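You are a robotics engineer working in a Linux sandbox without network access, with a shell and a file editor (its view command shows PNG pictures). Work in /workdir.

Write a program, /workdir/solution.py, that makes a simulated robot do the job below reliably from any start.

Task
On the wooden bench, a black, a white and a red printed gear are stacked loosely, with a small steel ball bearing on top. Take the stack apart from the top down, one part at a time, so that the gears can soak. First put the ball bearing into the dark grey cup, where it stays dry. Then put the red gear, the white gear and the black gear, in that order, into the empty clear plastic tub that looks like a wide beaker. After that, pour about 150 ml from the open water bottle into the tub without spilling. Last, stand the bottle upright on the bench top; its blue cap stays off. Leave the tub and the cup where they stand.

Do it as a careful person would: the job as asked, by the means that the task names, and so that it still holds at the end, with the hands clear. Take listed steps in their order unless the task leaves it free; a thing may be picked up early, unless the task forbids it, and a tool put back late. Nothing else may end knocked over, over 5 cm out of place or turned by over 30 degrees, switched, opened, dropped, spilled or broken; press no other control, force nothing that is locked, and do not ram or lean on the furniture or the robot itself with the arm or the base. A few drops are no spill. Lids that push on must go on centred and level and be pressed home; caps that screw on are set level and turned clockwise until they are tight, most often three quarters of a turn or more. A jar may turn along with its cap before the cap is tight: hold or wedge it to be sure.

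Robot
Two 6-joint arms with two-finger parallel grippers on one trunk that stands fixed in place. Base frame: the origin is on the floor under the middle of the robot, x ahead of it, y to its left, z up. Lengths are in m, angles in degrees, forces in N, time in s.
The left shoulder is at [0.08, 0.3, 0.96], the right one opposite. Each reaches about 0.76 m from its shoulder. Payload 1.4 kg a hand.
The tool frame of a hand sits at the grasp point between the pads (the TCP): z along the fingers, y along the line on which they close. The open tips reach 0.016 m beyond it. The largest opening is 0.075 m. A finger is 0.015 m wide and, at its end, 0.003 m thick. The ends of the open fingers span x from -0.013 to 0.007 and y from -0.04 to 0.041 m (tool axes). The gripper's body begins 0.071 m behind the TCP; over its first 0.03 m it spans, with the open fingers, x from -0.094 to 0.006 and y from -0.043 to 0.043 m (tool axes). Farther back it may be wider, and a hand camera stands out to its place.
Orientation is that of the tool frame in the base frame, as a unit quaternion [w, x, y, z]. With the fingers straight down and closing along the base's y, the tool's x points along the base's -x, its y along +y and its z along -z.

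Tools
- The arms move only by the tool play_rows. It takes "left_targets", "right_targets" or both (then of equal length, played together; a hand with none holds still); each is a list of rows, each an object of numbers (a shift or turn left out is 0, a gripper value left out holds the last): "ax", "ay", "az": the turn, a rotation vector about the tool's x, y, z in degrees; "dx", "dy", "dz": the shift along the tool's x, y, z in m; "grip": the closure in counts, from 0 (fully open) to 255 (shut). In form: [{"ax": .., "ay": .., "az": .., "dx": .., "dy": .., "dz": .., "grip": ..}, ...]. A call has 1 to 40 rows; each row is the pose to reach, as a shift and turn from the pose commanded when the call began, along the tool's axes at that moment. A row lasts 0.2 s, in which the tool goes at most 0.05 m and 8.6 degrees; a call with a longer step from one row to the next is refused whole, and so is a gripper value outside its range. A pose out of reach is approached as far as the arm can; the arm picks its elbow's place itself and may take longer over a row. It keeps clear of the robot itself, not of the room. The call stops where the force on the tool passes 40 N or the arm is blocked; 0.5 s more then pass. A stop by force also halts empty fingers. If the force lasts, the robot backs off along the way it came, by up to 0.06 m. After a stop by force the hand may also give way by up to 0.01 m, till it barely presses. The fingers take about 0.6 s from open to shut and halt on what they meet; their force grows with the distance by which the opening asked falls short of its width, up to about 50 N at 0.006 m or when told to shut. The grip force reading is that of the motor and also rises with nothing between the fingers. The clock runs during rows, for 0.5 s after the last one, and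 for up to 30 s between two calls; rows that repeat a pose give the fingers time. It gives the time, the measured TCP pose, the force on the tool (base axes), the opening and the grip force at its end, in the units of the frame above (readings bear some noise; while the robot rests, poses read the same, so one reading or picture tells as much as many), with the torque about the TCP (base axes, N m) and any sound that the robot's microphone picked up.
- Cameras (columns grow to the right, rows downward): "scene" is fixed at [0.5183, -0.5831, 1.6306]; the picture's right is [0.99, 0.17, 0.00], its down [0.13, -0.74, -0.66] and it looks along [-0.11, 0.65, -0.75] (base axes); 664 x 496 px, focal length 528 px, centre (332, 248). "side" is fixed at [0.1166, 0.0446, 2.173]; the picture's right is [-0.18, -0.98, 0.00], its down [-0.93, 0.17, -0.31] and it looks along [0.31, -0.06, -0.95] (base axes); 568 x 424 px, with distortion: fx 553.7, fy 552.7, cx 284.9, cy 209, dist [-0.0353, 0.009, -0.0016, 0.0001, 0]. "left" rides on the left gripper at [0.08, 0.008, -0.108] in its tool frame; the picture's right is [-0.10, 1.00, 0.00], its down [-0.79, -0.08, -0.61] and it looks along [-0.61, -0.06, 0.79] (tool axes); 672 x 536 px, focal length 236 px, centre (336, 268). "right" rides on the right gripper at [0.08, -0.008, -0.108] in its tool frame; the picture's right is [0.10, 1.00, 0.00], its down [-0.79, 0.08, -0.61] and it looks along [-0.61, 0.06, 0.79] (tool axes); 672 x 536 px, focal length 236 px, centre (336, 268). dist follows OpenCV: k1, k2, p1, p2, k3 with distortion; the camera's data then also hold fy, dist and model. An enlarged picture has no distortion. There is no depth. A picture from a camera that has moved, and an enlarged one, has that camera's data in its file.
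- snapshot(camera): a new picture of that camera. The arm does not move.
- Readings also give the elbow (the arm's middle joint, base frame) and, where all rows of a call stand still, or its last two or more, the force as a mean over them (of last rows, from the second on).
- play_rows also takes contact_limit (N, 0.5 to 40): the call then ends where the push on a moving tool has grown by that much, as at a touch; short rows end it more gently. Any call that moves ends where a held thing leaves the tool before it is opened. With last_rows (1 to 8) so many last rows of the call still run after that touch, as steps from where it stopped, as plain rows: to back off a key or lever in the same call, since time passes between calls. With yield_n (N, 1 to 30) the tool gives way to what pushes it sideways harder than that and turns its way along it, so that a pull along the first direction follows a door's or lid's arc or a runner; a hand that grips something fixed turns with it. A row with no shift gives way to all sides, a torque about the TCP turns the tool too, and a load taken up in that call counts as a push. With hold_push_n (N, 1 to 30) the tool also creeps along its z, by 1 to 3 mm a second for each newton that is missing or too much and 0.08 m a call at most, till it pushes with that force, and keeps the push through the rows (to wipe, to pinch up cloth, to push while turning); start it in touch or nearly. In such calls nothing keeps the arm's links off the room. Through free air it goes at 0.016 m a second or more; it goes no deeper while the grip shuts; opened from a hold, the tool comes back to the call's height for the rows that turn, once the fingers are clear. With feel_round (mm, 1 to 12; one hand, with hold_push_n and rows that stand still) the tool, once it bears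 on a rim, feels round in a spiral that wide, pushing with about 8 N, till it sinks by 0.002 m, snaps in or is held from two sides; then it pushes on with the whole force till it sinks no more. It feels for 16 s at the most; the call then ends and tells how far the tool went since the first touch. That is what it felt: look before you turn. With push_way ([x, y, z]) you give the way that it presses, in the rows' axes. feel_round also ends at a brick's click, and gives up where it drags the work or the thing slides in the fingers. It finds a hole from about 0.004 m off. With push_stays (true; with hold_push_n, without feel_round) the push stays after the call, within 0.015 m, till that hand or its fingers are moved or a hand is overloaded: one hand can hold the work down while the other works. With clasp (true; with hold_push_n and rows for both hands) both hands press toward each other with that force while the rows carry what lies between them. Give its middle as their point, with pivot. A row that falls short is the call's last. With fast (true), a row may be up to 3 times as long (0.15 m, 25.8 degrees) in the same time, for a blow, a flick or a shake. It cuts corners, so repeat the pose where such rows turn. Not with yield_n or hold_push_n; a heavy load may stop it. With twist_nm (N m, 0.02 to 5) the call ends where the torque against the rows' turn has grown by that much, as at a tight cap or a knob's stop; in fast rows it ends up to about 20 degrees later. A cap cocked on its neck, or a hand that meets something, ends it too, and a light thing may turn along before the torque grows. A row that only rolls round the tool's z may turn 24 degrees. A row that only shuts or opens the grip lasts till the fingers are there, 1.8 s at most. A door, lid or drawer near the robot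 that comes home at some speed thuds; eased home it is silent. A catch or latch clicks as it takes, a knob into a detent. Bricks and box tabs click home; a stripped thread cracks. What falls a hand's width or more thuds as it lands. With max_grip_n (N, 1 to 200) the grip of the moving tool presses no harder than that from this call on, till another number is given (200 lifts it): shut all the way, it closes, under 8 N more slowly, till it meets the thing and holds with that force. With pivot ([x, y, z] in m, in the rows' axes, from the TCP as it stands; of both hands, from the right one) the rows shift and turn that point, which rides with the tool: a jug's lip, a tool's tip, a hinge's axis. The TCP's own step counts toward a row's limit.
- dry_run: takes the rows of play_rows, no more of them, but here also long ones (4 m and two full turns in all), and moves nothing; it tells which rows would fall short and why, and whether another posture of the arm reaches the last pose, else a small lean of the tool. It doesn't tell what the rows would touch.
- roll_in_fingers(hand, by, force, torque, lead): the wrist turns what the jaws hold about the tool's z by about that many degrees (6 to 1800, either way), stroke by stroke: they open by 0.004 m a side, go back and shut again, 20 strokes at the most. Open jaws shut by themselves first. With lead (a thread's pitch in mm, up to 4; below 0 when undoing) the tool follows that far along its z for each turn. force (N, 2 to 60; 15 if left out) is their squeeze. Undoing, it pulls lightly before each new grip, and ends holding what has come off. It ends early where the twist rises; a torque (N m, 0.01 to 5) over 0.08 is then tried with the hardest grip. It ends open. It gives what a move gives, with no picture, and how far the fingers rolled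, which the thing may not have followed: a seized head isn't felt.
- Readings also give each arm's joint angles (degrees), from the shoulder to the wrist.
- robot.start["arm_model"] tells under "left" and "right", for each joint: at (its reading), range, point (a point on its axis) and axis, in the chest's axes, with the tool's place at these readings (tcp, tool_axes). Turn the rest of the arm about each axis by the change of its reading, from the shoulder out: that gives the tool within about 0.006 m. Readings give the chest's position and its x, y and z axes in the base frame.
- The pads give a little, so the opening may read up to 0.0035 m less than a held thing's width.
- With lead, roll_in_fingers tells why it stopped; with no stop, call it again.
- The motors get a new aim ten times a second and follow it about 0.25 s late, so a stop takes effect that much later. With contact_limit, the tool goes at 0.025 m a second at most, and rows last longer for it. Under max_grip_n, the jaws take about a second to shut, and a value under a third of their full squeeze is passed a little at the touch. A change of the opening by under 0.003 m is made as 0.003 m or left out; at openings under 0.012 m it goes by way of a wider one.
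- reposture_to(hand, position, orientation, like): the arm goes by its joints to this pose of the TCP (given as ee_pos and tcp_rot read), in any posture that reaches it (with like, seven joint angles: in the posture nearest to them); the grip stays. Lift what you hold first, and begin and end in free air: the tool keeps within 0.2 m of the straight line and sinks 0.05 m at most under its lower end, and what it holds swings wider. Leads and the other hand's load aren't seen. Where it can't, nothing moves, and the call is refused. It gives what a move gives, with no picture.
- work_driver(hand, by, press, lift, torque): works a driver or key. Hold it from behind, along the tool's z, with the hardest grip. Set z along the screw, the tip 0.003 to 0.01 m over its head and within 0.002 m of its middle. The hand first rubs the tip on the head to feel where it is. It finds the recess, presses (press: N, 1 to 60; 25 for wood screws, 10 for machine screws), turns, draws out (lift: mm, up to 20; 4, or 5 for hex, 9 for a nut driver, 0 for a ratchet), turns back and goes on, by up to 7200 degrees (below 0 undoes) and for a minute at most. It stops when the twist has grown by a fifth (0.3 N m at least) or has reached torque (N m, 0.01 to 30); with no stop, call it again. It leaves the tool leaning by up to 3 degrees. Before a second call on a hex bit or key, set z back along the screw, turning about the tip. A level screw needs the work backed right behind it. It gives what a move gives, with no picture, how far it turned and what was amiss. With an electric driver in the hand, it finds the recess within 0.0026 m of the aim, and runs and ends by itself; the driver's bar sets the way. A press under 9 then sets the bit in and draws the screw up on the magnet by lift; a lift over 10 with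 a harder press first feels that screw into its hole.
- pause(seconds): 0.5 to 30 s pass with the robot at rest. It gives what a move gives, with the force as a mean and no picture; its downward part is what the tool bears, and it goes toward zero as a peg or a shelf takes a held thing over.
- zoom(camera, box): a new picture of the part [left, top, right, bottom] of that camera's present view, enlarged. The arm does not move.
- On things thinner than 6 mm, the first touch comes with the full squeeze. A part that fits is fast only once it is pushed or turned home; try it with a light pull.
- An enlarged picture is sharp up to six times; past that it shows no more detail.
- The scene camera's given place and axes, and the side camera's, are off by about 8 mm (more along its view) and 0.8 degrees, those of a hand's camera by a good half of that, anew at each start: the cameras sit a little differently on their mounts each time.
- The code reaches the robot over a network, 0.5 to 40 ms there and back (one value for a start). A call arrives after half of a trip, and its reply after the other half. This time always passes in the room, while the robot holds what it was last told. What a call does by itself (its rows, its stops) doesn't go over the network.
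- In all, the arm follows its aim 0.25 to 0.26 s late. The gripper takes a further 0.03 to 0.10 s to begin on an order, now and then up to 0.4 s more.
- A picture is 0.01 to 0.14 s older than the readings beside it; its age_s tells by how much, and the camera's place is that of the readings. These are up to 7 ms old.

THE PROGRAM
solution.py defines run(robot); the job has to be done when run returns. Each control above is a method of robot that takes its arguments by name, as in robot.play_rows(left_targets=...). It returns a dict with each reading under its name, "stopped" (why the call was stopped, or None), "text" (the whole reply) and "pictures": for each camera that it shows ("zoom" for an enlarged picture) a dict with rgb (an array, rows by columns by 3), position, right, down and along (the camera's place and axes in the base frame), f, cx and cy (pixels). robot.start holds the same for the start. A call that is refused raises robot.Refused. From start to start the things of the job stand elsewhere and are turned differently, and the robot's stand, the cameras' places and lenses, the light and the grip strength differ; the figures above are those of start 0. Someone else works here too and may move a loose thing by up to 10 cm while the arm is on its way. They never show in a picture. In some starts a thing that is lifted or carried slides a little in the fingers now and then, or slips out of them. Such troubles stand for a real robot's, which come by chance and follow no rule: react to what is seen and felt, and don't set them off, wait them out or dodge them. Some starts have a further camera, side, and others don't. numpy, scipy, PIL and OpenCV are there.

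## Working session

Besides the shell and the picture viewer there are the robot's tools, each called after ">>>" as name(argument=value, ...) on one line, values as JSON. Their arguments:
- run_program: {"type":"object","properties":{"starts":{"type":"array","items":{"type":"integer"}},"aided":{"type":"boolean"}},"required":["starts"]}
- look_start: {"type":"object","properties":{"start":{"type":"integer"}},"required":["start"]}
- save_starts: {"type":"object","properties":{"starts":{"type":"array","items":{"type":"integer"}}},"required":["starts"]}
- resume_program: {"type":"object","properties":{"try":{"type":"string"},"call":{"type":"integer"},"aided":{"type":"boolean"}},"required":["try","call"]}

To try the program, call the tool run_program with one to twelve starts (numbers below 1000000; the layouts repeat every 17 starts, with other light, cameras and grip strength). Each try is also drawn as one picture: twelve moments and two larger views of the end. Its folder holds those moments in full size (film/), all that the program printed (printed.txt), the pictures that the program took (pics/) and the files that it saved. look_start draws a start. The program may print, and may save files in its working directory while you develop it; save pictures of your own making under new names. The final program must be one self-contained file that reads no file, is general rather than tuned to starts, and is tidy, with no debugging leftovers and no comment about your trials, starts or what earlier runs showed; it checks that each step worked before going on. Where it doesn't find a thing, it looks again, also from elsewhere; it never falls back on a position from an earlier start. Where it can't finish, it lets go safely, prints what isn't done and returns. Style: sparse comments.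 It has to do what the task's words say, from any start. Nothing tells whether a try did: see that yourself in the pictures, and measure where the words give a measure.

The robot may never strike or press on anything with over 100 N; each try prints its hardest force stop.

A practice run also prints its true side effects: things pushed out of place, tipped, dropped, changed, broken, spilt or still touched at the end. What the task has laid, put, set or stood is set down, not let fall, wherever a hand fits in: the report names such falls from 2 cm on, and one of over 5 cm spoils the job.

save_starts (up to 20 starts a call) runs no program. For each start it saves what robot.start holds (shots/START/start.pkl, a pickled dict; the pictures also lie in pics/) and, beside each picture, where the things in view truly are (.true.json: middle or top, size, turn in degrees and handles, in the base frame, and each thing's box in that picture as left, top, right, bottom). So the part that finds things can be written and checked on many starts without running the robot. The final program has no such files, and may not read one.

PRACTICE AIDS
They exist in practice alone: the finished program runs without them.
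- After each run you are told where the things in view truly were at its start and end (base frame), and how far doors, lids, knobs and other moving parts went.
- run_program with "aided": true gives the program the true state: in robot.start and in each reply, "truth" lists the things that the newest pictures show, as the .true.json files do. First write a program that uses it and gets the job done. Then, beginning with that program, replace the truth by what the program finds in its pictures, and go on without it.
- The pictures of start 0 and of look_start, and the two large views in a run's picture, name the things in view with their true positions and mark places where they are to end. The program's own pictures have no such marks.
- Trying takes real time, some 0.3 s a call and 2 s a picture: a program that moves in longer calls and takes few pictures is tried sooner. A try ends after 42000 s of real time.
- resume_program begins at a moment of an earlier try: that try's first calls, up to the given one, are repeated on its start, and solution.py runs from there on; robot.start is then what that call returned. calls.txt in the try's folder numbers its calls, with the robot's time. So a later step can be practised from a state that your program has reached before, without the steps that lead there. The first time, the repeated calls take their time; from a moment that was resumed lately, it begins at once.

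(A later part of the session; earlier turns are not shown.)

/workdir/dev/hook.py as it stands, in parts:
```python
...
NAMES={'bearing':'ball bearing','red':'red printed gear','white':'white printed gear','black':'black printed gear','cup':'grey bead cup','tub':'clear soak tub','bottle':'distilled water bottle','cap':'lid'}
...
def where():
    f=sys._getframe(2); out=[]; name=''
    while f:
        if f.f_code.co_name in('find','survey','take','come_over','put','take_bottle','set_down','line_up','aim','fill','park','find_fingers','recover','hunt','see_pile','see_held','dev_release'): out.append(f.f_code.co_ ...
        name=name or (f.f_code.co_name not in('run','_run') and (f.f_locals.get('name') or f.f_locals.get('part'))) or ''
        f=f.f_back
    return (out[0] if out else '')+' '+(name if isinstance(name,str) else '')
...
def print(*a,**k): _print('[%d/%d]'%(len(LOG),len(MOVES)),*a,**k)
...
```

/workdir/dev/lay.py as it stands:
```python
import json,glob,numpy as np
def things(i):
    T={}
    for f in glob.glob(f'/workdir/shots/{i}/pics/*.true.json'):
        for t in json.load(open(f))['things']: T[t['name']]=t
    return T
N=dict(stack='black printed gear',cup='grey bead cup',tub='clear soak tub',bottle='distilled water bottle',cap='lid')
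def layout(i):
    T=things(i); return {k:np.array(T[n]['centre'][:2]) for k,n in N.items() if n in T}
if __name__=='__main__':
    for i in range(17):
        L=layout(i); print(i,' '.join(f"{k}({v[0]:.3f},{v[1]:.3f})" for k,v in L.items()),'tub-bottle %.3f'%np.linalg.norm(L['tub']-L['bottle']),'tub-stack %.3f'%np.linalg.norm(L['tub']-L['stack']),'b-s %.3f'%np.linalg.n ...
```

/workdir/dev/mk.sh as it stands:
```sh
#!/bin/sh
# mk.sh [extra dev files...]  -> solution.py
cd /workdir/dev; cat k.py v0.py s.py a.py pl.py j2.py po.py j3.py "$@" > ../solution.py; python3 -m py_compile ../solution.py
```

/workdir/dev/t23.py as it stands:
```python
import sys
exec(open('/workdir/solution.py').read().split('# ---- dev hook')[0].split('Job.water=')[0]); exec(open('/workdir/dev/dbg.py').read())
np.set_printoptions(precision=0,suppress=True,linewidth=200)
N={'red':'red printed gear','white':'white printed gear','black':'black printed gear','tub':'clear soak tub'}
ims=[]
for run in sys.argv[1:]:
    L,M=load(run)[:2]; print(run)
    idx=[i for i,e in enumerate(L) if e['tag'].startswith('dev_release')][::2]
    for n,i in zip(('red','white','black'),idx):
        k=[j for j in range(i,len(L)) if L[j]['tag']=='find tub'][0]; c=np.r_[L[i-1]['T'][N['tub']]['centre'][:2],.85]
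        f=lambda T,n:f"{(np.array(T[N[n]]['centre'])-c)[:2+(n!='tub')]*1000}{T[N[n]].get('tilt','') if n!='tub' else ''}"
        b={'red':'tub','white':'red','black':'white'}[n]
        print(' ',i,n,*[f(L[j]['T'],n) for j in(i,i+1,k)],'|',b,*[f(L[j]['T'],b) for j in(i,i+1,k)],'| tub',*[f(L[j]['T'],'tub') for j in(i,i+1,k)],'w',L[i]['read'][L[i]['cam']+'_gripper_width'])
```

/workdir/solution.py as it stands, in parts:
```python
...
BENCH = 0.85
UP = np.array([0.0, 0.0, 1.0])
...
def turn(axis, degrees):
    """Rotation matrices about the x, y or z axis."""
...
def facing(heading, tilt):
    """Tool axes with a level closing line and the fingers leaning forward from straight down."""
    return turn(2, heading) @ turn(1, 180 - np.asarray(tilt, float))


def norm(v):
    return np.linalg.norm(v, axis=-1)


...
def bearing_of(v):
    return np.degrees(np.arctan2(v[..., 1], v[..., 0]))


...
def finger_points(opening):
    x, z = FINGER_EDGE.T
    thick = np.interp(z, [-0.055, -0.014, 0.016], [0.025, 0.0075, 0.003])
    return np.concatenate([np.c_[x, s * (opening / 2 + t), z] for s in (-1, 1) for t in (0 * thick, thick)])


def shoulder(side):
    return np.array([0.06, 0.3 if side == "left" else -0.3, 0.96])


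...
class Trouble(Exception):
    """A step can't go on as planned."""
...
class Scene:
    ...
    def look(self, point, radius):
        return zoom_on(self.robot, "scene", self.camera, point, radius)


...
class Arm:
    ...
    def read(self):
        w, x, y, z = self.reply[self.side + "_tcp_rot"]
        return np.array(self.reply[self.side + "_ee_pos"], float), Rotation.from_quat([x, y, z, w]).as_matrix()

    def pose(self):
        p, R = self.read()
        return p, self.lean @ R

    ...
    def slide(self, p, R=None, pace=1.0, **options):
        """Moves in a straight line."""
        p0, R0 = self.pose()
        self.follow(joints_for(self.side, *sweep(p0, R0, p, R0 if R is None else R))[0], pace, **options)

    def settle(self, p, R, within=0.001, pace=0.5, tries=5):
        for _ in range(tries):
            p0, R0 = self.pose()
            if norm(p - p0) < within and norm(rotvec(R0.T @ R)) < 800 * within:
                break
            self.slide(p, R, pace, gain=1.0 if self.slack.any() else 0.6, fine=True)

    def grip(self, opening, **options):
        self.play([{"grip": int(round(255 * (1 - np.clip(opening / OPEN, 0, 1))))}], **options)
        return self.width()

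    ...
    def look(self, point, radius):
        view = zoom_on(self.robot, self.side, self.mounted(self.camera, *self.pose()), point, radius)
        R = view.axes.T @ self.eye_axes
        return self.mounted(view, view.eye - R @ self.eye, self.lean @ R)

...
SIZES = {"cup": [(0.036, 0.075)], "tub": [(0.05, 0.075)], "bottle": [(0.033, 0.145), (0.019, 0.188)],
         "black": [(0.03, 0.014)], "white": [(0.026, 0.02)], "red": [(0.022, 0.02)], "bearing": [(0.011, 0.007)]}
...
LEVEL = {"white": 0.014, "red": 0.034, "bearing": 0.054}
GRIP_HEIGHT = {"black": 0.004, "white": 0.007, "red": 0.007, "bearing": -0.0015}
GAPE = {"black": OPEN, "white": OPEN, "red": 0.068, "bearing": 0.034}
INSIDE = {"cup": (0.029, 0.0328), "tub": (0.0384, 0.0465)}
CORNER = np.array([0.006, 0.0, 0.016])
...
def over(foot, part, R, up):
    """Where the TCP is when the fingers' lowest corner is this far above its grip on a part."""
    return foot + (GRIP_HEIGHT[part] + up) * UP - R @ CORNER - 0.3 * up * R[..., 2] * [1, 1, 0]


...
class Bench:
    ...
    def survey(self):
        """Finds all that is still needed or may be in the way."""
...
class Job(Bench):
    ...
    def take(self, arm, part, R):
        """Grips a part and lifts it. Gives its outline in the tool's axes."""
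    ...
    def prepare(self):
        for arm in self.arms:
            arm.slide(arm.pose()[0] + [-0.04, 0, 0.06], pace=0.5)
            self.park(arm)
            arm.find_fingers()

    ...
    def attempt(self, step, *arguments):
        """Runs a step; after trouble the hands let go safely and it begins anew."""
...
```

```bash
cd /workdir/dev; python3 t23.py 18:51 18:55 18:57; python3 t19.py 17:51 17:55 17:56 17:57 17:63 17:65 | cut -c1-200; cat pr1.py
```

```text
18:51
  31 red [ 8.  1. 42.]5 [-2.  4. 14.]0 [-2.  4. 14.]0 | tub [0. 0.] [0. 0.] [0. 0.] | tub [0. 0.] [0. 0.] [0. 0.] w 0.0429
  47 white [-1.  2. 53.]6 [19. -2. 30.]17 [19. -2. 30.]17 | red [-2.  4. 14.]0 [-3.  4. 14.]0 [-3.  4. 14.]0 | tub [0. 0.] [ 4. -1.] [ 4. -1.] w 0.0512
  66 black [ 9.  1. 65.]3 [14. -1. 48.]22 [14. -1. 48.]22 | white [15. -1. 30.]17 [15. -1. 29.]22 [15. -1. 29.]22 | tub [0. 0.] [1. 0.] [1. 0.] w 0.0591
18:55
  31 red [14.  3. 44.]4 [13.  3. 14.]0 [13.  3. 14.]0 | tub [0. 0.] [0. 0.] [0. 0.] | tub [0. 0.] [0. 0.] [0. 0.] w 0.0417
  47 white [ 7.  0. 61.]2 [12.  0. 34.]0 [12.  0. 34.]0 | red [13.  3. 14.]0 [14.  3. 14.]0 [14.  3. 14.]0 | tub [0. 0.] [0. 0.] [0. 0.] w 0.051
  63 black [ 7.  0. 63.]1 [-13.  -6.  46.]22 [-13.  -6.  46.]22 | white [12.  0. 34.]0 [11. -1. 35.]8 [11. -1. 35.]8 | tub [0. 0.] [-1.  0.] [-1.  0.] w 0.0591
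18:57
  31 red [11.  5. 50.]3 [-5. -7. 14.]0 [-5. -7. 14.]0 | tub [0. 0.] [0. 0.] [0. 0.] | tub [0. 0.] [0. 0.] [0. 0.] w 0.0427
  50 white [ -4. -10.  68.]1 [ -4. -11.  34.]0 [ -4. -11.  34.]0 | red [-5. -7. 14.]0 [-5. -7. 14.]0 [-5. -7. 14.]0 | tub [0. 0.] [0. 0.] [0. 0.] w 0.0504
  69 black [-5. -8. 76.]2 [-3. 13. 47.]15 [-3. 13. 47.]15 | white [ -4. -11.  34.]0 [ -4. -11.  34.]0 [ -4. -11.  34.]0 | tub [0. 0.] [0. 1.] [0. 1.] w 0.0584
17:51
  red grasp r h29 t27 rel r h7 t31 over [ 8.  1. 83.]4 move [ -1.   0. -44.] after [ 9.  1. 14.]0 tub [-1.  0.  0.]
  white grasp r h29 t26 rel r h7 t29 over [ 9.  1. 84.]4 move [ -3.  -1. -37.] after [ 9.  1. 14.]0 [-19.  -1.  28.]21 tub [-4.  0.  0.]
  black grasp r h29 t32 rel r h7 t34 over [-11.   0.  84.]3 move [  1.  -1. -14.] after [17.  1. 14.]0 [-15.   0.  25.]30 [-14.   0.  46.]16 tub [0. 0. 0.]
17:55
  red grasp r h36 t40 rel r h23 t43 over [13.  5. 76.]2 move [ -2.   0. -35.] after [-1. -6. 14.]0 tub [0. 0. 0.]
  white grasp r h-4 t45 rel r h-32 t47 over [-4. -3. 81.]3 move [ -1.  -1. -21.] after [-1. -6. 14.]0 [-16.   0.  32.]17 tub [-1.  0.  0.]
  black grasp r h1 t44 rel r h18 t45 over [-14.  -4.  82.]1 move [  1.   1. -12.] after [ 1. -6. 14.]0 [-15.   1.  32.]17 [-13.  -1.  50.]17 tub [0. 0. 0.]
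17:56
  red grasp r h33 t18 rel r h20 t23 over [ 2.  1. 83.]5 move [ -1.   1. -46.] after [ 3.  0. 14.]0 tub [0. 0. 0.]
  white grasp r h28 t24 rel r h21 t27 over [ 2.  1. 87.]3 move [  1.   1. -39.] after [ 4.  1. 14.]0 [16.  9. 33.]16 tub [3. 2. 0.]
  black grasp r h-262 t36 rel r h26 t37 over [ 1.  1. 83.]3 move [  3.   1. -22.] after [ 1. -1. 14.]0 [13.  8. 33.]12 [ 2.  5. 51.]8 tub [0. 0. 0.]
17:57
  red grasp r h37 t37 rel r h29 t39 over [ 9.  3. 83.]2 move [  1.  -1. -35.] after [ 4. -8. 14.]0 tub [0. 0. 0.]
  white grasp r h8 t40 rel r h-27 t42 over [ 1. -7. 87.]2 move [  2.  -2. -25.] after [ 4. -8. 14.]0 [  6. -13.  34.]0 tub [0. 0. 0.]
  black grasp l h-26 t40 rel l h-52 t42 over [ 4. -7. 83.]1 move [  0.  -0. -25.] after [ 4. -8. 14.]0 [  6. -13.  34.]0 [-2. 13. 47.]15 tub [0. 0. 0.]
17:63
  red grasp l h-14 t41 rel l h-40 t45 over [ 6. -7. 84.]3 move [  0.   1. -36.] after [ 8. -4. 14.]0 tub [0. 0. 0.]
  white grasp l h21 t45 rel l h-50 t48 over [ 5. -6. 82.]3 move [  2.   4. -23.] after [ 9. -4. 14.]0 [ 4. -4. 34.]0 tub [ 1. -1.  0.]
  black grasp l h21 t43 rel l h-50 t45 over [ 1.  1. 87.]3 move [ -1.   1. -24.] after [ 8. -3. 14.]0 [-1. -2. 34.]16 [-12.   4.  48.]20 tub [0. 0. 0.]
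17:65
  red grasp r h31 t46 rel r h18 t50 over [ 9.  1. 80.]4 move [ -0.  -0. -33.] after [10.  2. 14.]0 tub [0. 0. 0.]
  white grasp r h21 t45 rel r h23 t51 over [ 3. -2. 76.]5 move [  0.   2. -25.] after [12. -2. 14.]0 [-21.  10.  30.]90 tub [-2. -2.  0.]
  black grasp r h16 t43 rel r h18 t48 over [ 6.  2. 86.]5 move [ -3.   0. -23.] after [15. -1. 14.]0 [-23.  13.  30.]99 [10. -8. 33.]18 tub [1. 0. 0.]


def run(robot):
    job=Job(robot); job.prepare(); job.survey(); arm=job.arms[1]
    for tilt,ahead in((25,.003),(42,.011)):
        h=bearing_of(job.at['tub']-shoulder('right')); R=facing(h,tilt)
        for w in(.048,.056,.064):
            arm.grip(w)
            spot=turn(2,h)@[ahead,0,0]-R@CORNER*[1,1,0]
            job.travel(arm,job.at['tub']+arm.offset+spot+.135*UP,R)
            foot=job.sight(arm,'tub',.04,lean=3.); arm.settle(foot+spot+.115*UP,R,.0015)
            foot=job.sight(arm,'tub',.012); arm.settle(foot+spot+.095*UP,R,.0015)
            foot=job.sight(arm,'tub',.008,trust=(0,0)); t0=true_foot('tub')
            z=deepest('tub',place(spot,R,finger_points(w))); out=[]
            for d in(0,4,8,12,16):
                if d==0: arm.settle(foot+spot+z*UP,R)
                else: arm.slide(foot+spot+(z-d/1000)*UP,R,.5,gain=0,fine=True)
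                arm.look(foot+.06*UP,.07); out.append('%.1f%s'%(1000*(arm.pose()[0][2]-foot[2]-z),((true_foot('tub')-t0)@turn(2,h)*1000)[:2]))
            print(tilt,w,'z %.1f'%(z*1000),*out)
            arm.slide(foot+spot+.135*UP,R,.5,gain=0)
```

```bash
cd /workdir/dev; cat > pr2.py <<'EOF'


def run(robot):
    job=Job(robot); job.prepare(); job.attempt(job.move_part,'bearing','cup'); job.survey(); arm=job.arms[1]
    cen=lambda n:np.array(TRUE[NAMES[n]]['centre'])-.01*UP
    stack=cen('black')*[1,1,0]+BENCH*UP
    free=stack+[-.085,-.01,0]
    h=bearing_of(stack-shoulder('right')); R=facing(h,35); F=turn(2,h)
    def grab(n,off,gh,ahead=0):
        GRIP_HEIGHT[n]=gh; f=cen(n)+off+F[:,0]*ahead
        arm.grip(GAPE[n]); arm.slide(over(f,n,R,.03),R); arm.settle(over(f,n,R,0),R,tries=2); arm.grip(0,max_grip_n=20)
        p=arm.pose()[0]; return p-cen(n)
    def drop(n,rel,to,fall,slant,extra,under=None,force=None):
        p=arm.pose()[0]; R2=facing(h,35+slant); rel=R2@R.T@rel
        arm.slide(p*[1,1,0]+(max(p[2],to[2]+rel[2])+.03)*UP,R,.7); arm.slide(to+rel+.03*UP,R2,.7)
        arm.settle(to+rel+(fall+.004)*UP,R2,tries=1); arm.look(arm.pose()[0],.08)
        arm.settle(arm.pose()[0]+to+fall*UP-cen(n),R2,.0007,tries=2); arm.look(arm.pose()[0],.08)
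        a=cen(n); t=TRUE[NAMES[n]].get('tilt'); w=2*SIZES[n][0][0]
        if force: arm.grip(0,max_grip_n=force)
        arm.grip(w+extra); arm.look(arm.pose()[0],.08); b=cen(n)
        print(n,'gh %.0f slant %d extra %.0f'%(GRIP_HEIGHT[n]*1000,slant,extra*1000),'from',(a-to)@F*1000,t,'moved',((b-a)@F*1000)[:2],TRUE[NAMES[n]].get('tilt'),force or '')
        arm.slide(arm.pose()[0]+.03*UP,R,.7)
        if under and TRUE[NAMES[n]].get('tilt',0)>3: raise Trouble('tilted')
    job.take(arm,'red',R); off=arm.home[1]-over(true0,'red',R,0) if 0 else job.at['red']+arm.offset-(stack+LEVEL['red']*UP)
    arm.look(arm.pose()[0],.08); rel=arm.pose()[0]-cen('red'); print('off',off*1000)
    drop('red',rel,free,.002,0,.02)
    for gh,ahead,slant,extra in [(.007,0,s,e) for e in(.005,.02) for s in(0,0,-3,3,-6,6)]+[(.011,0,s,.005) for s in(0,-3,3)]+[(.007,a,0,.005) for a in(-.004,.004,-.007,.007)]:
        drop('red',grab('red',off,gh,ahead),free,.026,slant,extra)
    for fall,a,slant in [(f,a,s) for f in (.004,.008,.014) for a,s in((0,0),(.004,0),(-.004,0),(0,3),(0,-3))]:
        try: drop('white',grab('white',off,.009),cen('red')+.02*UP+F[:,0]*a,fall,slant,.005,'red')
        except Trouble:
            rel=grab('white',off,.009); arm.slide(arm.pose()[0]+.03*UP,R); arm.slide(stack+.045*UP+rel,R); arm.settle(stack+.013*UP+rel-[0,0,0],R); arm.grip(.07); arm.slide(arm.pose()[0]+.03*UP,R); arm.look(arm.pose()[0],.2)
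EOF
./mk.sh hook.py; python3 - <<'EOF'
s=open('/workdir/solution.py').read()
a,b=s.split('\n\n# ---- dev hook')
open('/workdir/solution.py','w').write(a+open('/workdir/dev/pr2.py').read()+'\n\n# ---- dev hook'+b)
EOF
python3 -m py_compile ../solution.py; python3 lay.py | cut -c1-100
```

```text
0 stack(0.540,-0.030) cup(0.502,0.136) tub(0.488,-0.242) bottle(0.635,-0.195) cap(0.600,-0.380) tub-
1 stack(0.540,0.070) cup(0.506,0.191) tub(0.442,-0.042) bottle(0.504,-0.189) cap(0.600,-0.280) tub-b
2 stack(0.540,0.020) cup(0.513,0.230) tub(0.478,-0.169) bottle(0.588,-0.179) tub-bottle 0.110 tub-st
3 stack(0.540,0.070) cup(0.580,0.168) tub(0.472,-0.036) bottle(0.534,-0.180) cap(0.600,-0.280) tub-b
4 stack(0.590,0.020) cup(0.555,0.173) tub(0.566,-0.102) bottle(0.575,-0.241) cap(0.650,-0.330) tub-b
5 stack(0.490,-0.030) cup(0.460,0.067) tub(0.413,-0.160) bottle(0.570,-0.224) cap(0.550,-0.380) tub-
6 stack(0.540,0.070) cup(0.475,0.270) tub(0.520,-0.068) bottle(0.655,-0.074) cap(0.600,-0.280) tub-b
7 stack(0.540,0.070) cup(0.531,0.166) tub(0.484,-0.174) bottle(0.634,-0.096) cap(0.600,-0.280) tub-b
8 stack(0.540,-0.030) cup(0.595,0.106) tub(0.509,-0.170) bottle(0.498,-0.311) cap(0.600,-0.380) tub-
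9 stack(0.490,0.020) cup(0.420,0.231) tub(0.526,-0.099) bottle(0.452,-0.261) cap(0.550,-0.330) tub-b
10 stack(0.540,0.020) cup(0.461,0.251) tub(0.557,-0.101) bottle(0.490,-0.294) cap(0.600,-0.330) tub-
11 stack(0.490,0.020) cup(0.443,0.147) tub(0.437,-0.210) bottle(0.521,-0.091) cap(0.550,-0.330) tub-
12 stack(0.590,0.070) cup(0.507,0.167) tub(0.499,-0.088) bottle(0.553,-0.288) cap(0.650,-0.280) tub-
13 stack(0.590,0.020) cup(0.631,0.141) tub(0.499,-0.090) bottle(0.664,-0.187) cap(0.650,-0.330) tub-
14 stack(0.590,0.020) cup(0.506,0.149) tub(0.629,-0.094) bottle(0.591,-0.259) cap(0.650,-0.330) tub-
15 stack(0.540,0.020) cup(0.582,0.138) tub(0.575,-0.181) bottle(0.508,-0.308) cap(0.600,-0.330) tub-
16 stack(0.590,0.020) cup(0.572,0.107) tub(0.518,-0.144) bottle(0.660,-0.240) cap(0.650,-0.330) tub-
```

>>> run_program(starts=[2,10], aided=true)

```text
start 2: the program ran to its end; ended at 886 s after 617 calls; force stops 0; side effects: none; picture: runs/022_start2/film.png
truly, at the start (base frame, m): ball bearing middle [0.54, 0.02, 0.907], turned -90.0 degrees; grey bead cup middle [0.513, 0.23, 0.888], turned -148.0 degrees; red printed gear middle [0.54, 0.02, 0.894], turned -90.0 degrees; clear soak tub middle [0.478, -0.169, 0.888], turned -103.0 degrees; white printed gear middle [0.54, 0.02, 0.874], turned -90.0 degrees; black printed gear middle [0.54, 0.02, 0.857], turned -90.0 degrees; distilled water bottle middle [0.588, -0.179, 0.944], turned 171.0 degrees; finishing bench top top [0.68, 0.16, 0.85], turned -90.0 degrees; support scrap middle [0.695, 0.173, 0.86], turned -97.0 degrees; sponge middle [0.73, 0.29, 0.866]; grey printed cover plate middle [0.73, -0.345, 0.86], turned 0.0 degrees; tools drawer middle [0.623, 0.41, 0.652],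 slid to 0.0 (shut 0.0, open 0.38); sanding block middle [0.74, -0.24, 0.865], turned -5.0 degrees; yellow scrap tray middle [0.725, 0.165, 0.87], turned 0.0 degrees; support scrap middle [0.725, 0.165, 0.86], turned -88.0 degrees; brass insert of the grey block middle [0.725, -0.13, 0.866], slid to 0.0 (shut 0.0, open 0.006)
truly, at the end (base frame, m): ball bearing middle [0.51, 0.227, 0.857], turned -62.0 degrees; grey bead cup middle [0.513, 0.23, 0.888], turned -148.0 degrees; red printed gear middle [0.455, 0.015, 0.86], turned -102.0 degrees; clear soak tub middle [0.478, -0.169, 0.888], turned -103.0 degrees; white printed gear middle [0.408, -0.013, 0.86], turned -104.0 degrees; black printed gear middle [0.545, 0.007, 0.857], turned -88.0 degrees; distilled water bottle middle [0.588, -0.179, 0.944], turned 171.0 degrees; finishing bench top top [0.68, 0.16, 0.85], turned -90.0 degrees; brass insert of the green block middle [0.715, -0.05, 0.866], slid to 0.0 (shut 0.0, open 0.006); white printed block middle [0.72, 0.03, 0.857], turned -90.0 degrees; green printed block middle [0.715, -0.05, 0.857], turned -90.0 degrees; support scrap middle [0.695, 0.173, 0.86], turned -97.0 degrees; brass insert of the grey block middle [0.725, -0.13, 0.866], slid to 0.0 (shut 0.0, open 0.006); grey printed block middle [0.725, -0.13, 0.857], turned -90.0 degrees; yellow scrap tray middle [0.725, 0.165, 0.87], turned 0.0 degrees; support scrap middle [0.725, 0.165, 0.86], turned -88.0 degrees
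truly, parts that move: tools drawer slides from 0 (shut) to 380 (open) mm: 0 at the start, 0 to 0 on the way, 0 at the end; brass insert of the grey block slides from 0 (shut) to 6 (open) mm: 0 at the start, 0 to 0 on the way, 0 at the end; dryer dial turns from -35 (shut) to 35 (open) degrees: -35 at the start, -35 to -35 on the way, -35 at the end; brass insert of the white block slides from 0 (shut) to 6 (open) mm: 0 at the start, 0 to 0 on the way, 0 at the end; brass insert of the green block slides from 0 (shut) to 6 (open) mm: 0 at the start, 0 to 0 on the way, 0 at the end
 slant -3 extra 5 from [ 0.  0. 26.] 3 moved [0. 0.] 0 
[43/90] red gh 7 slant 3 extra 5 from [ 0.  0. 25.] 3 moved [0. 0.] 0 
[46/102] red gh 7 slant -6 extra 5 from [-0.8  0.6 24. ] 6 moved [-1.1  1.9] 0 
[49/112] red gh 7 slant 6 extra 5 from [-0.6 -0.8 25. ] 6 moved [1.4 0.3] 0 
[52/123] red gh 7 slant 0 extra 20 from [ 0.6  0.8 27. ] 0 moved [0. 0.] 0 
[55/135] red gh 7 slant 0 extra 20 from [ 0.  0. 24.] 0 moved [1.4 0.3] 0 
[58/147] red gh 7 slant -3 extra 20 from [ 0.  0. 25.] 3 moved [0. 0.] 0 
[61/158] red gh 7 slant 3 extra 20 from [ 0.  0. 27.] 3 moved [0. 0.] 0 
[64/170] red gh 7 slant -6 extra 20 from [ 0.6  0.8 27. ] 6 moved [-1.4 -0.3] 0 
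[67/182] red gh 7 slant 6 extra 20 from [-2.2  0.3 26. ] 6 moved [1.4 0.3] 0 
[70/193] red gh 11 slant 0 extra 5 from [ 0.  0. 26.] 0 moved [1.4 0.3] 0 
[73/205] red gh 11 slant -3 extra 5 from [ 0.8 -0.6 25. ] 3 moved [0. 0.] 0 
[76/217] red gh 11 slant 3 extra 5 from [ 0.  0. 26.] 3 moved [0. 0.] 0 
[79/228] red gh 7 slant 0 extra 5 from [ 0.  0. 27.] 0 moved [-0.8  0.6] 0 
[82/240] red gh 7 slant 0 extra 5 from [ 0.6  0.8 26. ] 0 moved [-0.6 -0.8] 0 
[85/252] red gh 7 slant 0 extra 5 from [-0.6 -0.8 27. ] 0 moved [12.5 20.5] 0 
[88/264] red gh 7 slant 0 extra 5 from [ 0.8 -0.6 27. ] 1 moved [4.2 0.8] 0 
[91/276] white gh 9 slant 0 extra 5 from [0.6 0.8 5. ] 0 moved [0. 0.] 0 
[94/288] white gh 9 slant 0 extra 5 from [-0.1 -1.4  3. ] 0 moved [44.4 16.1] 0 
[97/300] white gh 9 slant 0 extra 5 from [ 0.7 -1.4  3. ] 0 moved [0. 0.] 0 
[100/312] white gh 9 slant 3 extra 5 from [ 0.3 -1.4  5. ] 3 moved [43.5 -1.4] 20 
[104/338] white gh 9 slant -3 extra 5 from [0. 0. 4.] 3 moved [-4.2 -0.8] 0 
[107/350] white gh 9 slant 0 extra 5 from [-0.8  0.6  8. ] 1 moved [1.1 1.7] 0 
[110/362] white gh 9 slant 0 extra 5 from [1.  0.3 8. ] 1 moved [-1.4 -0.3] 0 
[113/372] white gh 9 slant 0 extra 5 from [0.9 0.8 8. ] 0 moved [1.4 0.3] 0 
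[116/384] white gh 9 slant 3 extra 5 from [-0.6 -0.8  8. ] 3 moved [47.4 -2.8] 19 
[120/410] white gh 9 slant -3 extra 5 from [ 0.  0. 10.] 3 moved [-54.4  -5.8] 0 
[123/421] white gh 9 slant 0 extra 5 from [ 0.  0. 15.] 0 moved [2.8 0.6] 0 
[126/432] white gh 9 slant 0 extra 5 from [-0.9 -0.8 14. ] 0 moved [0.6 0.8] 0 
[129/443] white gh 9 slant 0 extra 5 from [ 0.4 -0.  14. ] 0 moved [0. 0.] 0 
[132/455] white gh 9 slant 3 extra 5 from [-0.6 -0.8 13. ] 3 moved [44.4 -5.5] 21 
[136/480] white gh 9 slant -3 extra 5 from [-0.8  0.6 14. ] 4 moved [-55.2   1.9] 0 
[136/481] cpu 10 clock 886

start 10: the program ran to its end; ended at 607 s after 419 calls; force stops 2, the hardest at 44 N; side effects: gear white on the floor; picture: runs/022_start10/film.png
truly, at the start (base frame, m): ball bearing middle [0.54, 0.02, 0.907], turned -90.0 degrees; grey bead cup middle [0.461, 0.251, 0.888], turned 148.0 degrees; red printed gear middle [0.54, 0.02, 0.894], turned -90.0 degrees; clear soak tub middle [0.557, -0.101, 0.888], turned 45.0 degrees; white printed gear middle [0.54, 0.02, 0.874], turned -90.0 degrees; black printed gear middle [0.54, 0.02, 0.857], turned -90.0 degrees; distilled water bottle middle [0.49, -0.294, 0.944], turned -76.0 degrees; finishing bench top top [0.68, 0.16, 0.85], turned -90.0 degrees; lid middle [0.6, -0.33, 0.858], turned -90.0 degrees; tools drawer middle [0.623, 0.41, 0.652], slid to 0.0 (shut 0.0, open 0.38); support scrap middle [0.695, 0.173, 0.86], turned -97.0 degrees; sponge middle [0.73, 0.29, 0.866]; grey printed cover plate middle [0.73, -0.345, 0.86], turned 0.0 degrees; sanding block middle [0.74, -0.24, 0.865], turned -5.0 degrees; yellow scrap tray middle [0.725, 0.165, 0.87], turned 0.0 degrees; support scrap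 middle [0.725, 0.165, 0.86], turned -88.0 degrees
truly, at the end (base frame, m): ball bearing middle [0.466, 0.251, 0.857], turned -68.0 degrees; grey bead cup middle [0.461, 0.251, 0.888], turned 148.0 degrees; red printed gear middle [0.457, 0.062, 0.86], turned -141.0 degrees; clear soak tub middle [0.557, -0.101, 0.888], turned 45.0 degrees; white printed gear middle [0.337, 0.496, 0.01], turned 118.0 degrees; black printed gear middle [0.536, 0.016, 0.857], turned -90.0 degrees; distilled water bottle middle [0.49, -0.294, 0.944], turned -76.0 degrees; finishing bench top top [0.68, 0.16, 0.85], turned -90.0 degrees; support scrap middle [0.695, 0.173, 0.86], turned -97.0 degrees; yellow scrap tray middle [0.725, 0.165, 0.87], turned 0.0 degrees; support scrap middle [0.725, 0.165, 0.86], turned -88.0 degrees; white printed block middle [0.72, 0.03, 0.857], turned -90.0 degrees; support scrap middle [0.755, 0.157, 0.86], turned -79.0 degrees; sponge middle [0.73, 0.29, 0.866]; green printed block middle [0.715, -0.05, 0.857], turned -90.0 degrees; tools drawer middle [0.623, 0.41, 0.652], slid to 0.0 (shut 0.0, open 0.38)
truly, parts that move: tools drawer slides from 0 (shut) to 380 (open) mm: 0 at the start, 0 to 0 on the way, 0 at the end; brass insert of the white block slides from 0 (shut) to 6 (open) mm: 0 at the start, 0 to 0 on the way, 0 at the end; brass insert of the green block slides from 0 (shut) to 6 (open) mm: 0 at the start, 0 to 0 on the way, 0 at the end; brass insert of the grey block slides from 0 (shut) to 6 (open) mm: 0 at the start, 0 to 0 on the way, 0 at the end; kitchen scale tare button slides from 0 (shut) to 2 (open) mm: -0 at the start, -0 to -0 on the way, -0 at the end
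0. 25.] 3 moved [0. 0.] 0 
[64/170] red gh 7 slant -6 extra 20 from [ 0.  0. 26.] 6 moved [-0.8  0.6] 0 
[67/182] red gh 7 slant 6 extra 20 from [-0.3  1.4 25. ] 6 moved [ 0.8 -0.6] 0 
[70/194] red gh 11 slant 0 extra 5 from [-0.3  1.4 25. ] 0 moved [0. 0.] 0 
[73/206] red gh 11 slant -3 extra 5 from [-1.7  1.1 25. ] 3 moved [0. 0.] 0 
[76/218] red gh 11 slant 3 extra 5 from [ 0.  0. 25.] 3 moved [0. 0.] 0 
[79/230] red gh 7 slant 0 extra 5 from [-0.3  1.4 27. ] 0 moved [0.6 0.8] 0 
[82/242] red gh 7 slant 0 extra 5 from [-0.6 -0.8 24. ] 0 moved [-3.1  0.8] 0 
[85/254] red gh 7 slant 0 extra 5 from [-0.3  1.4 25. ] 0 moved [0. 0.] 0 
[88/266] red gh 7 slant 0 extra 5 from [-0.8  0.6 26. ] 0 moved [-2.2  7.5] 0 
[91/278] white gh 9 slant 0 extra 5 from [1.4 0.3 5. ] 0 moved [44.1 -0.6] 19 
[95/304] white gh 9 slant 0 extra 5 from [0.2 0.8 4. ] 0 moved [-1.4 -0.3] 0 
[98/316] white gh 9 slant 0 extra 5 from [-0.2 -0.8  4. ] 0 moved [-131.5   69.6] 159 
[98/321]  was stopped: {stopped}")
<run_path>.Trouble: the right arm was stopped: stopped in row 12 (right hand): the force on the tool passed its limit at 44 N (the readings are from after the stop); the commanded pose is now the measured one

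During handling of the above exception, another exception occurred:

Traceback (most recent call last):
  File "solution.py", line 1256, in run
    try: _run(Spy(robot))
         ~~~~^^^^^^^^^^^^
  File "solution.py", line 1206, in run
    rel=grab('white',off,.009); arm.slide(arm.pose()[0]+.03*UP,R); arm.slide(stack+.045*UP+rel,R); arm.settle(stack+.013*UP+rel-[0,0,0],R); arm.grip(.07); arm.slide(arm.pose()[0]+.03*UP,R); arm.look(arm.pose()[0],.2)
  File "solution.py", line 1185, in grab
    arm.grip(GAPE[n]); arm.slide(over(f,n,R,.03),R); arm.settle(over(f,n,R,0),R,tries=2); arm.grip(0,max_grip_n=20)
                       ~~~~~~~~~^^^^^^^^^^^^^^^^^^^
  File "solution.py", line 534, in slide
    self.follow(joints_for(self.side, *sweep(p0, R0, p, R0 if R is None else R))[0], pace, **options)
    ~~~~~~~~~~~^^^^^^^^^^^^^^^^^^^^^^^^^^^^^^^^^^^^^^^^^^^^^^^^^^^^^^^^^^^^^^^^^^^^^^^^^^^^^^^^^^^^^^
  File "solution.py", line 529, in follow
    raise (Slipped if "held thing" in stopped else Trouble)(f"the {self.side} arm was stopped: {stopped}")
<run_path>.Trouble: the right arm was stopped: stopped in row 6 (right hand): the force on the tool passed its limit at 40 N (the readings are from after the stop); the commanded pose is now the measured one

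[98/321] cpu 9 clock 606
```

```bash
cd /workdir/dev; cat t18.py; python3 t18.py 16:42 | cut -c1-170 | awk 'NR<4||NR%2==0' | tail -32; cat ../runs/022_start2/printed.txt | head -4;  cat ../runs/022_start10/printed.txt | head -11; ls ../runs/016_start42
```

```text
import sys
exec(open('/workdir/solution.py').read().split('# ---- dev hook')[0]); exec(open('/workdir/dev/dbg.py').read())
np.set_printoptions(precision=0,suppress=True,linewidth=200)
L=load(sys.argv[1])[0]
N={'red':'red printed gear','white':'white printed gear','black':'black printed gear','tub':'clear soak tub','bottle':'distilled water bottle'}
t0=None
for i,e in enumerate(L):
    if e['tag'].split()[0] in('fill','aim','line_up','set_down') or i==len(L)-1:
        T=e['T']; c=np.array(T[N['tub']]['centre']); t0=c if t0 is None else t0
        print(i,e['tag'][:4],'%.1f'%e['read']['clock'],'w%.0f'%(e.get('wall',0)-L[0].get('wall',0)),'tub',(c-t0)*1000,*[f"{n[0]}{(np.array(T[N[n]]['centre'])-np.r_[c[:2],.85])*1000}{T[N[n]].get('tilt','')}" for n in('red','white','black','bottle')])
60 line 201.4 w0 tub [0. 0. 0.] r[ 4. -1. 14.]0 w[-14.  -4.  31.]17 b[ 0. -2. 51.]2 b[ -12. -116.  215.]3
61 aim  206.8 w0 tub [0. 0. 0.] r[ 4. -1. 14.]0 w[-14.  -4.  31.]17 b[ 0. -2. 51.]2 b[ -22. -112.  149.]43
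62 aim  208.8 w0 tub [0. 0. 0.] r[ 4. -1. 14.]0 w[-14.  -4.  31.]17 b[ 0. -2. 51.]2 b[ -21. -120.  131.]52
63 aim  211.5 w0 tub [0. 0. 0.] r[ 4. -1. 14.]0 w[-14.  -4.  31.]17 b[ 0. -2. 51.]2 b[ -18. -120.  113.]68
65 fill 215.5 w0 tub [0. 0. 0.] r[ 4. -1. 14.]0 w[-14.  -4.  31.]17 b[ 0. -2. 51.]2 b[ -19. -120.  103.]75
67 fill 217.8 w0 tub [0. 0. 0.] r[ 4. -1. 14.]0 w[-14.  -4.  31.]17 b[ 0. -2. 51.]2 b[ -17. -122.  103.]76
69 fill 220.2 w0 tub [0. 0. 0.] r[ 4. -1. 14.]0 w[-14.  -4.  32.]16 b[ 0. -2. 51.]2 b[ -18. -123.   98.]79
71 fill 222.6 w0 tub [0. 0. 0.] r[ 4. -1. 14.]0 w[-14.  -4.  31.]16 b[ 0. -2. 51.]3 b[ -18. -122.   95.]81
73 fill 224.9 w0 tub [10.  6.  0.] r[24. -2. 26.]90 w[-14.   3.  19.]11 b[-13.  -2.  36.]16 b[ -27. -129.   96.]82
75 fill 227.9 w0 tub [17.  0.  0.] r[24. -3. 25.]89 w[-11.   5.  16.]2 b[-12.   2.  35.]14 b[ -35. -123.   91.]83
77 fill 261.3 w0 tub [26. -5.  0.] r[24. -5. 26.]90 w[-8. 11. 16.]5 b[-11. -16.  36.]50 b[ -42. -118.   94.]84
79 fill 263.6 w0 tub [26. -5.  0.] r[24. -5. 26.]90 w[-8. 11. 16.]5 b[-11. -16.  36.]50 b[ -44. -118.   93.]85
81 fill 266.0 w0 tub [26. -5.  0.] r[24. -5. 26.]90 w[-8. 11. 16.]5 b[-11. -15.  36.]50 b[ -43. -119.   93.]87
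83 fill 268.4 w0 tub [27. -6.  0.] r[24. -3. 26.]88 w[-11.   7.  14.]0 b[-12.  -2.  42.]2 b[ -45. -118.   95.]88
85 fill 270.7 w0 tub [27. -6.  0.] r[24. -3. 27.]76 w[-11.   7.  14.]0 b[-13.   2.  44.]1 b[ -45. -117.   98.]89
87 fill 273.0 w0 tub [27. -6.  0.] r[25. -3. 32.]73 w[-12.   7.  14.]0 b[-13.   1.  50.]1 b[ -45. -117.   99.]91
89 fill 279.8 w0 tub [27. -6.  0.] r[24. -2. 28.]74 w[-12.   5.  14.]0 b[-12.  -3.  52.]0 b[ -46. -117.  113.]70
91 set_ 304.5 w0 tub [27. -6.  0.] r[24. -2. 28.]74 w[-12.   5.  14.]0 b[-12.  -5.  50.]0 b[ -32. -132.   95.]2
[28/36] off [1.1 3.6 3.3]
[31/42] red gh 7 slant 0 extra 20 from [-1.9 -1.1  1. ] 0 moved [0. 0.] 0 
[34/54] red gh 7 slant 0 extra 5 from [-0.6 -0.8 27. ] 0 moved [-4.2 24.4] 0 
[37/66] red gh 7 slant 0 extra 5 from [-0.8  0.6 24. ] 1 moved [1.9 4.7] 0 
[28/37] off [-0.7 -1.7  0.3]
[31/43] red gh 7 slant 0 extra 20 from [-0.3  1.4  1. ] 1 moved [0. 0.] 0 
[34/54] red gh 7 slant 0 extra 5 from [ 0.  0. 26.] 0 moved [-1.4 -0.3] 0 
[37/66] red gh 7 slant 0 extra 5 from [ 0.6  0.8 27. ] 0 moved [-0.6 -0.8] 0 
[40/77] red gh 7 slant -3 extra 5 from [-2.2  0.3 25. ] 3 moved [0. 0.] 0 
[43/89] red gh 7 slant 3 extra 5 from [-0.3  1.4 25. ] 3 moved [0. 0.] 0 
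[46/101] red gh 7 slant -6 extra 5 from [ 0.6  0.8 25. ] 6 moved [-1.4 -0.3] 0 
[49/112] red gh 7 slant 6 extra 5 from [ 0.6  0.8 26. ] 6 moved [ 0.8 -0.6] 0 
[52/124] red gh 7 slant 0 extra 20 from [ 0.6  0.8 25. ] 0 moved [-1.4 -0.3] 0 
[55/135] red gh 7 slant 0 extra 20 from [ 1.4  0.3 29. ] 0 moved [-1.4 -0.3] 0 
[58/147] red gh 7 slant -3 extra 20 from [ 0.8 -0.6 27. ] 3 moved [-0.8  0.6] 0 
calls.txt
film
film.png
log.pkl
pics
printed.txt
solution.py
```

```bash
cd /workdir/dev; python3 lm.py 22:2 3 0.8 27 29 31 90 93 99
```

```text
(no output)
```

View /workdir/dev/a.png

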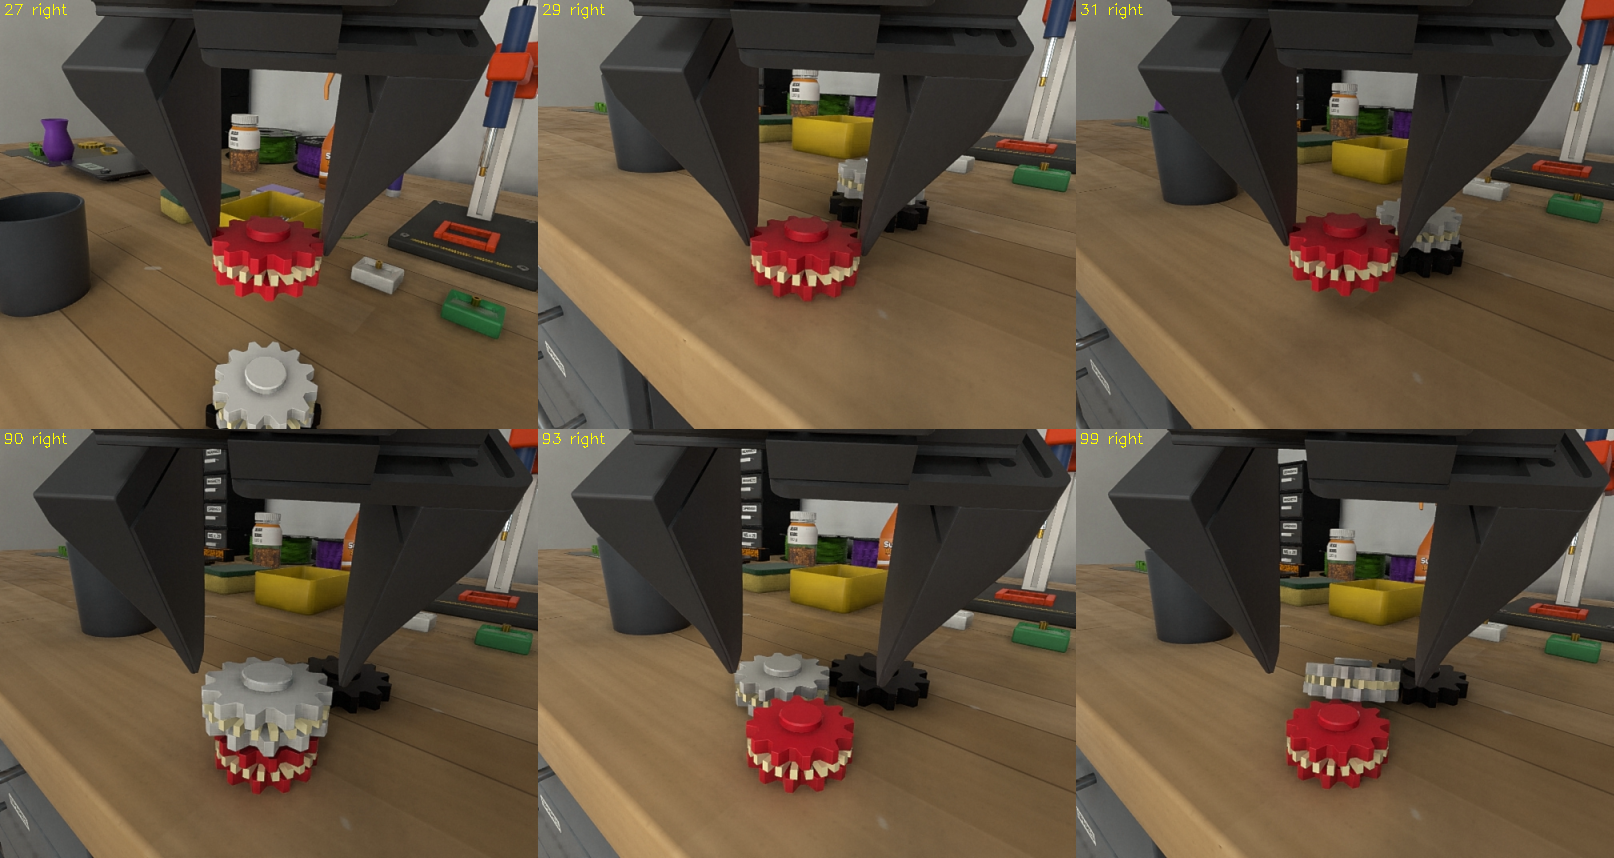

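```bash
cd /workdir/dev; ./mk.sh hook.py; cat > t26.py <<'EOF'
exec(open('/workdir/solution.py').read().split('# ---- dev hook')[0])
np.set_printoptions(precision=0,suppress=True,linewidth=200)
def deep(points,m):
    low, high = INSIDE['tub']; out = norm(points[..., :2]) + m
    return (np.where(out > high, 0.075, np.interp(out, [low, high], [0.0, 0.075])) - points[..., 2]).max(-1)
cs=np.arange(-8,17,4)/1000; print('c',cs*1000)
for part,rest,gh in(('red',4,10),('white',24,10),('black',44,5)):
  r=SIZES[part][0][0]
  for t in(20,25,30,35,40,45):
    R=facing(0,t); row=[]
    for w in(2*r-.001,2*r+.003):
        P=finger_points(w)@R.T-R@CORNER+[0,0,gh/1000]
        row.append(np.array([deep(P+[c,0,0],0.0)*1000-rest for c in cs]))
    print(part,t,*row)
EOF
python3 t26.py; cat ../runs/021_start5*/printed.txt | cut -c1-140
```

```text
c [-8. -4.  0.  4.  8. 12. 16.]
red 20 [10.  4.  4.  8. 15. 20. 30.] [13.  9.  5. 12. 15. 23. 33.]
red 25 [17. 13.  6.  6.  5. 13. 21.] [19. 14. 11.  6.  9. 14. 25.]
red 30 [21. 19. 15. 10.  8.  5.  9.] [24. 21. 16. 13.  9.  8. 12.]
red 35 [26. 23. 21. 16. 13. 11.  9.] [28. 25. 21. 18. 16. 12. 11.]
red 40 [30. 28. 25. 21. 19. 15. 14.] [33. 28. 26. 23. 21. 19. 14.]
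red 45 [35. 31. 28. 26. 24. 22. 18.] [35. 33. 31. 28. 26. 24. 22.]
white 20 [ -3.  -8. -11.  -5.  -1.   7.  16.] [ 0. -5. -7. -5.  3. 10. 19.]
white 25 [ 2. -3. -6. -9. -7. -1.  9.] [ 5. -1. -3. -6. -5.  5. 13.]
white 30 [ 6.  1. -1. -4. -7. -8. -1.] [ 7.  4.  1. -1. -4. -4.  5.]
white 35 [ 9.  6.  3.  1. -2. -4. -5.] [11.  8.  6.  3.  1. -2. -2.]
white 40 [13. 10.  8.  6.  3.  1. -1.] [15. 13. 10.  8.  6.  3.  1.]
white 45 [17. 15. 13. 11.  8.  6.  4.] [18. 15. 13. 11.  9.  8.  6.]
black 20 [-12. -15. -17. -14.  -7.   1.   9.] [ -9. -12. -14.  -8.  -1.   7.  14.]
black 25 [ -8. -12. -15. -16. -14.  -6.   5.] [ -5.  -9. -11. -13.  -9.   1.   9.]
black 30 [ -6.  -9. -11. -14. -15. -16.  -4.] [ -3.  -6.  -9. -11. -11.  -8.   4.]
black 35 [ -2.  -4.  -7.  -9. -12. -14. -14.] [  1.  -2.  -4.  -7.  -9. -11.  -4.]
black 40 [  2.  -0.  -2.  -5.  -7.  -9. -12.] [ 5. -0. -2. -3. -5. -7. -9.]
black 45 [ 4.  2. -0. -2. -4. -6. -7.] [ 6.  4.  2. -0. -2. -4. -4.]
[19/15] 25 0.048 z 48.9 -0.1[0. 0.] -3.5[0. 0.] -5.2[-2.1 -0.8] -7.1[-2.   0.2] -6.8[0. 0.]
[27/30] 25 0.056 z 54.3 0.5[0. 0.] -4.0[-1.   0.1] -5.3[-2.   0.2] -5.9[-2.   0.2] -6.5[-1.   0.1]
[35/43] 25 0.064 z 62.5 0.5[0. 0.] -4.5[0. 0.] -5.9[-1.1 -0.9] -7.0[-1.1 -0.9] -7.4[-0.1 -1. ]
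[43/54] 42 0.048 z 58.5 -0.3[0.1 1. ] -3.8[-0.9  1.1] -5.1[-1.8  2.2] -6.7[-3.9  1.5] -8.4[-4.9  1.6]
[51/65] 42 0.056 z 62.9 -0.1[0. 0.] -2.0[0.1 1. ] -5.4[-0.9  1.1] -6.6[-0.9  1.1] -7.0[-1.9  1.2]
[59/78] 42 0.064 z 67.4 -0.3[0. 0.] -3.6[0. 0.] -4.9[0. 0.] -5.3[0. 0.] -5.7[ 1.  -0.1]
[59/79] cpu 9 clock 192
[21/14] 25 0.048 z 48.9 -0.7[0. 0.] -5.1[-0.6 -1.9] -6.4[-1.5 -1.6] -7.6[-1.5 -1.6] -7.6[-0.6 -1.9]
[29/31] 25 0.056 z 54.3 -0.7[-1.3 -0.7] -3.8[-1.3 -0.7] -5.1[-2.2 -0.4] -5.4[-2.2 -0.4] -5.8[-0.3 -1. ]
[37/45] 25 0.064 z 62.5 0.8[0. 0.] -2.8[-0.3 -1. ] -5.5[-1.5 -1.6] -6.7[-1.3 -0.7] -6.6[-0.3 -1. ]
[45/59] 42 0.048 z 58.5 -0.7[0. 0.] -4.4[0. 0.] -5.6[-1.5 -1.6] -6.9[-3.8 -2. ] -8.1[-3.8 -2. ]
[53/70] 42 0.056 z 62.9 -0.1[0. 0.] -2.8[-0.3 -1. ] -5.1[-0.9 -2.9] -5.8[-0.9 -2.9] -6.0[-0.6 -1.9]
[61/82] 42 0.064 z 67.4 -0.3[0. 0.] -3.8[-0.9 -2.9] -4.6[-0.9 -2.9] -5.0[-0.2 -4.1] -5.3[ 1.  -3.5]
[61/83] cpu 9 clock 206
```

```bash
cd /workdir/dev; cat > mkp.sh <<'EOF'
#!/bin/sh
# mkp.sh probe.py -> solution with the probe's run() under the hook
cd /workdir/dev; cat k.py v0.py s.py a.py pl.py j2.py po.py j3.py "$1" hook.py > ../solution.py; python3 -m py_compile ../solution.py
EOF
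chmod +x mkp.sh; cat > pr3.py <<'EOF'


def run(robot):
    job=Job(robot); job.prepare(); job.attempt(job.move_part,'bearing','cup'); job.survey(); arm=job.arms[1]
    cen=lambda n:np.array(TRUE[NAMES[n]]['centre'])-SIZES[n][0][1]/2*UP
    stack=cen('black')*[1,1,0]+BENCH*UP
    free=stack+[-.075,-.01,0]
    h=bearing_of(stack-shoulder('right')); R=facing(h,33); F=turn(2,h)
    def grab(n,off,gh):
        GRIP_HEIGHT[n]=gh; f=cen(n)+off
        arm.grip(GAPE[n]); arm.slide(over(f,n,R,.03),R); arm.settle(over(f,n,R,0),R,tries=2); arm.grip(0,max_grip_n=20)
        p=arm.pose()[0]; return p-cen(n)
    def drop(n,rel,to,press,slant,back,under=None,note=''):
        p=arm.pose()[0]; R2=facing(h,33+slant); rel=R2@R.T@rel
        arm.slide(p*[1,1,0]+(max(p[2],to[2]+rel[2])+.025)*UP,R,.7); arm.slide(to+rel+.025*UP,R2,.7)
        arm.settle(to+rel+.008*UP,R2,tries=2); arm.look(arm.pose()[0],.08)
        a=cen(n); u=cen(under) if under else a; t=TRUE[NAMES[n]].get('tilt'); w=2*SIZES[n][0][0]
        goal=arm.pose()[0]+(to[2]-a[2]-press)*UP
        arm.slide(goal,R2,.15,gain=0); short=arm.pose()[0][2]-goal[2]
        if back: arm.slide(arm.pose()[0]+.001*UP,R2,.3,gain=0)
        arm.look(arm.pose()[0],.08); m=cen(n); t2=TRUE[NAMES[n]].get('tilt')
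        arm.grip(w+.004); arm.slide(arm.pose()[0]+.03*UP,R2,.4,gain=0); arm.look(arm.pose()[0],.1); b=cen(n)
        print(n[0],'p%.0f s%d b%d'%(press*1000,slant,back),((a-to)@F*1000)[:2].round()+0,t,'short %.0f'%(short*1000),'at',((m-to)@F*1000).round()+0,t2,'moved',((b-m)@F*1000)[:2].round()+0,TRUE[NAMES[n]].get('tilt'),((cen(under)-u)@F*1000)[:2].round()+0 if under else '')
        if under and TRUE[NAMES[n]].get('tilt',0)>3: raise Trouble('tilted')
    job.take(arm,'red',R); off=job.at['red']+arm.offset-(stack+LEVEL['red']*UP)
    arm.look(arm.pose()[0],.08); rel=arm.pose()[0]-cen('red')
    drop('red',rel,free,.003,0,0)
    for press,back,a,slant in [(f,b,a,s) for f,b in ((.004,0),(.01,0),(.008,1)) for a,s in((0,0),(.005,0),(-.005,0),(0,3),(0,-3),(.004,4),(-.004,4))]:
        try: drop('white',grab('white',off,.010),cen('red')+.02*UP+F[:,0]*a,press,slant,back,'red')
        except Trouble:
            if norm((cen('white')-cen('red'))[:2])>.06: return
            rel=grab('white',off,.008); arm.slide(arm.pose()[0]+.03*UP,R); arm.slide(stack+.045*UP+rel,R); arm.settle(stack+.011*UP+rel,R); arm.grip(.07); arm.slide(arm.pose()[0]+.03*UP,R); arm.look(arm.pose()[0],.2)
EOF
./mkp.sh pr3.py
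```

```text
(no output)
```

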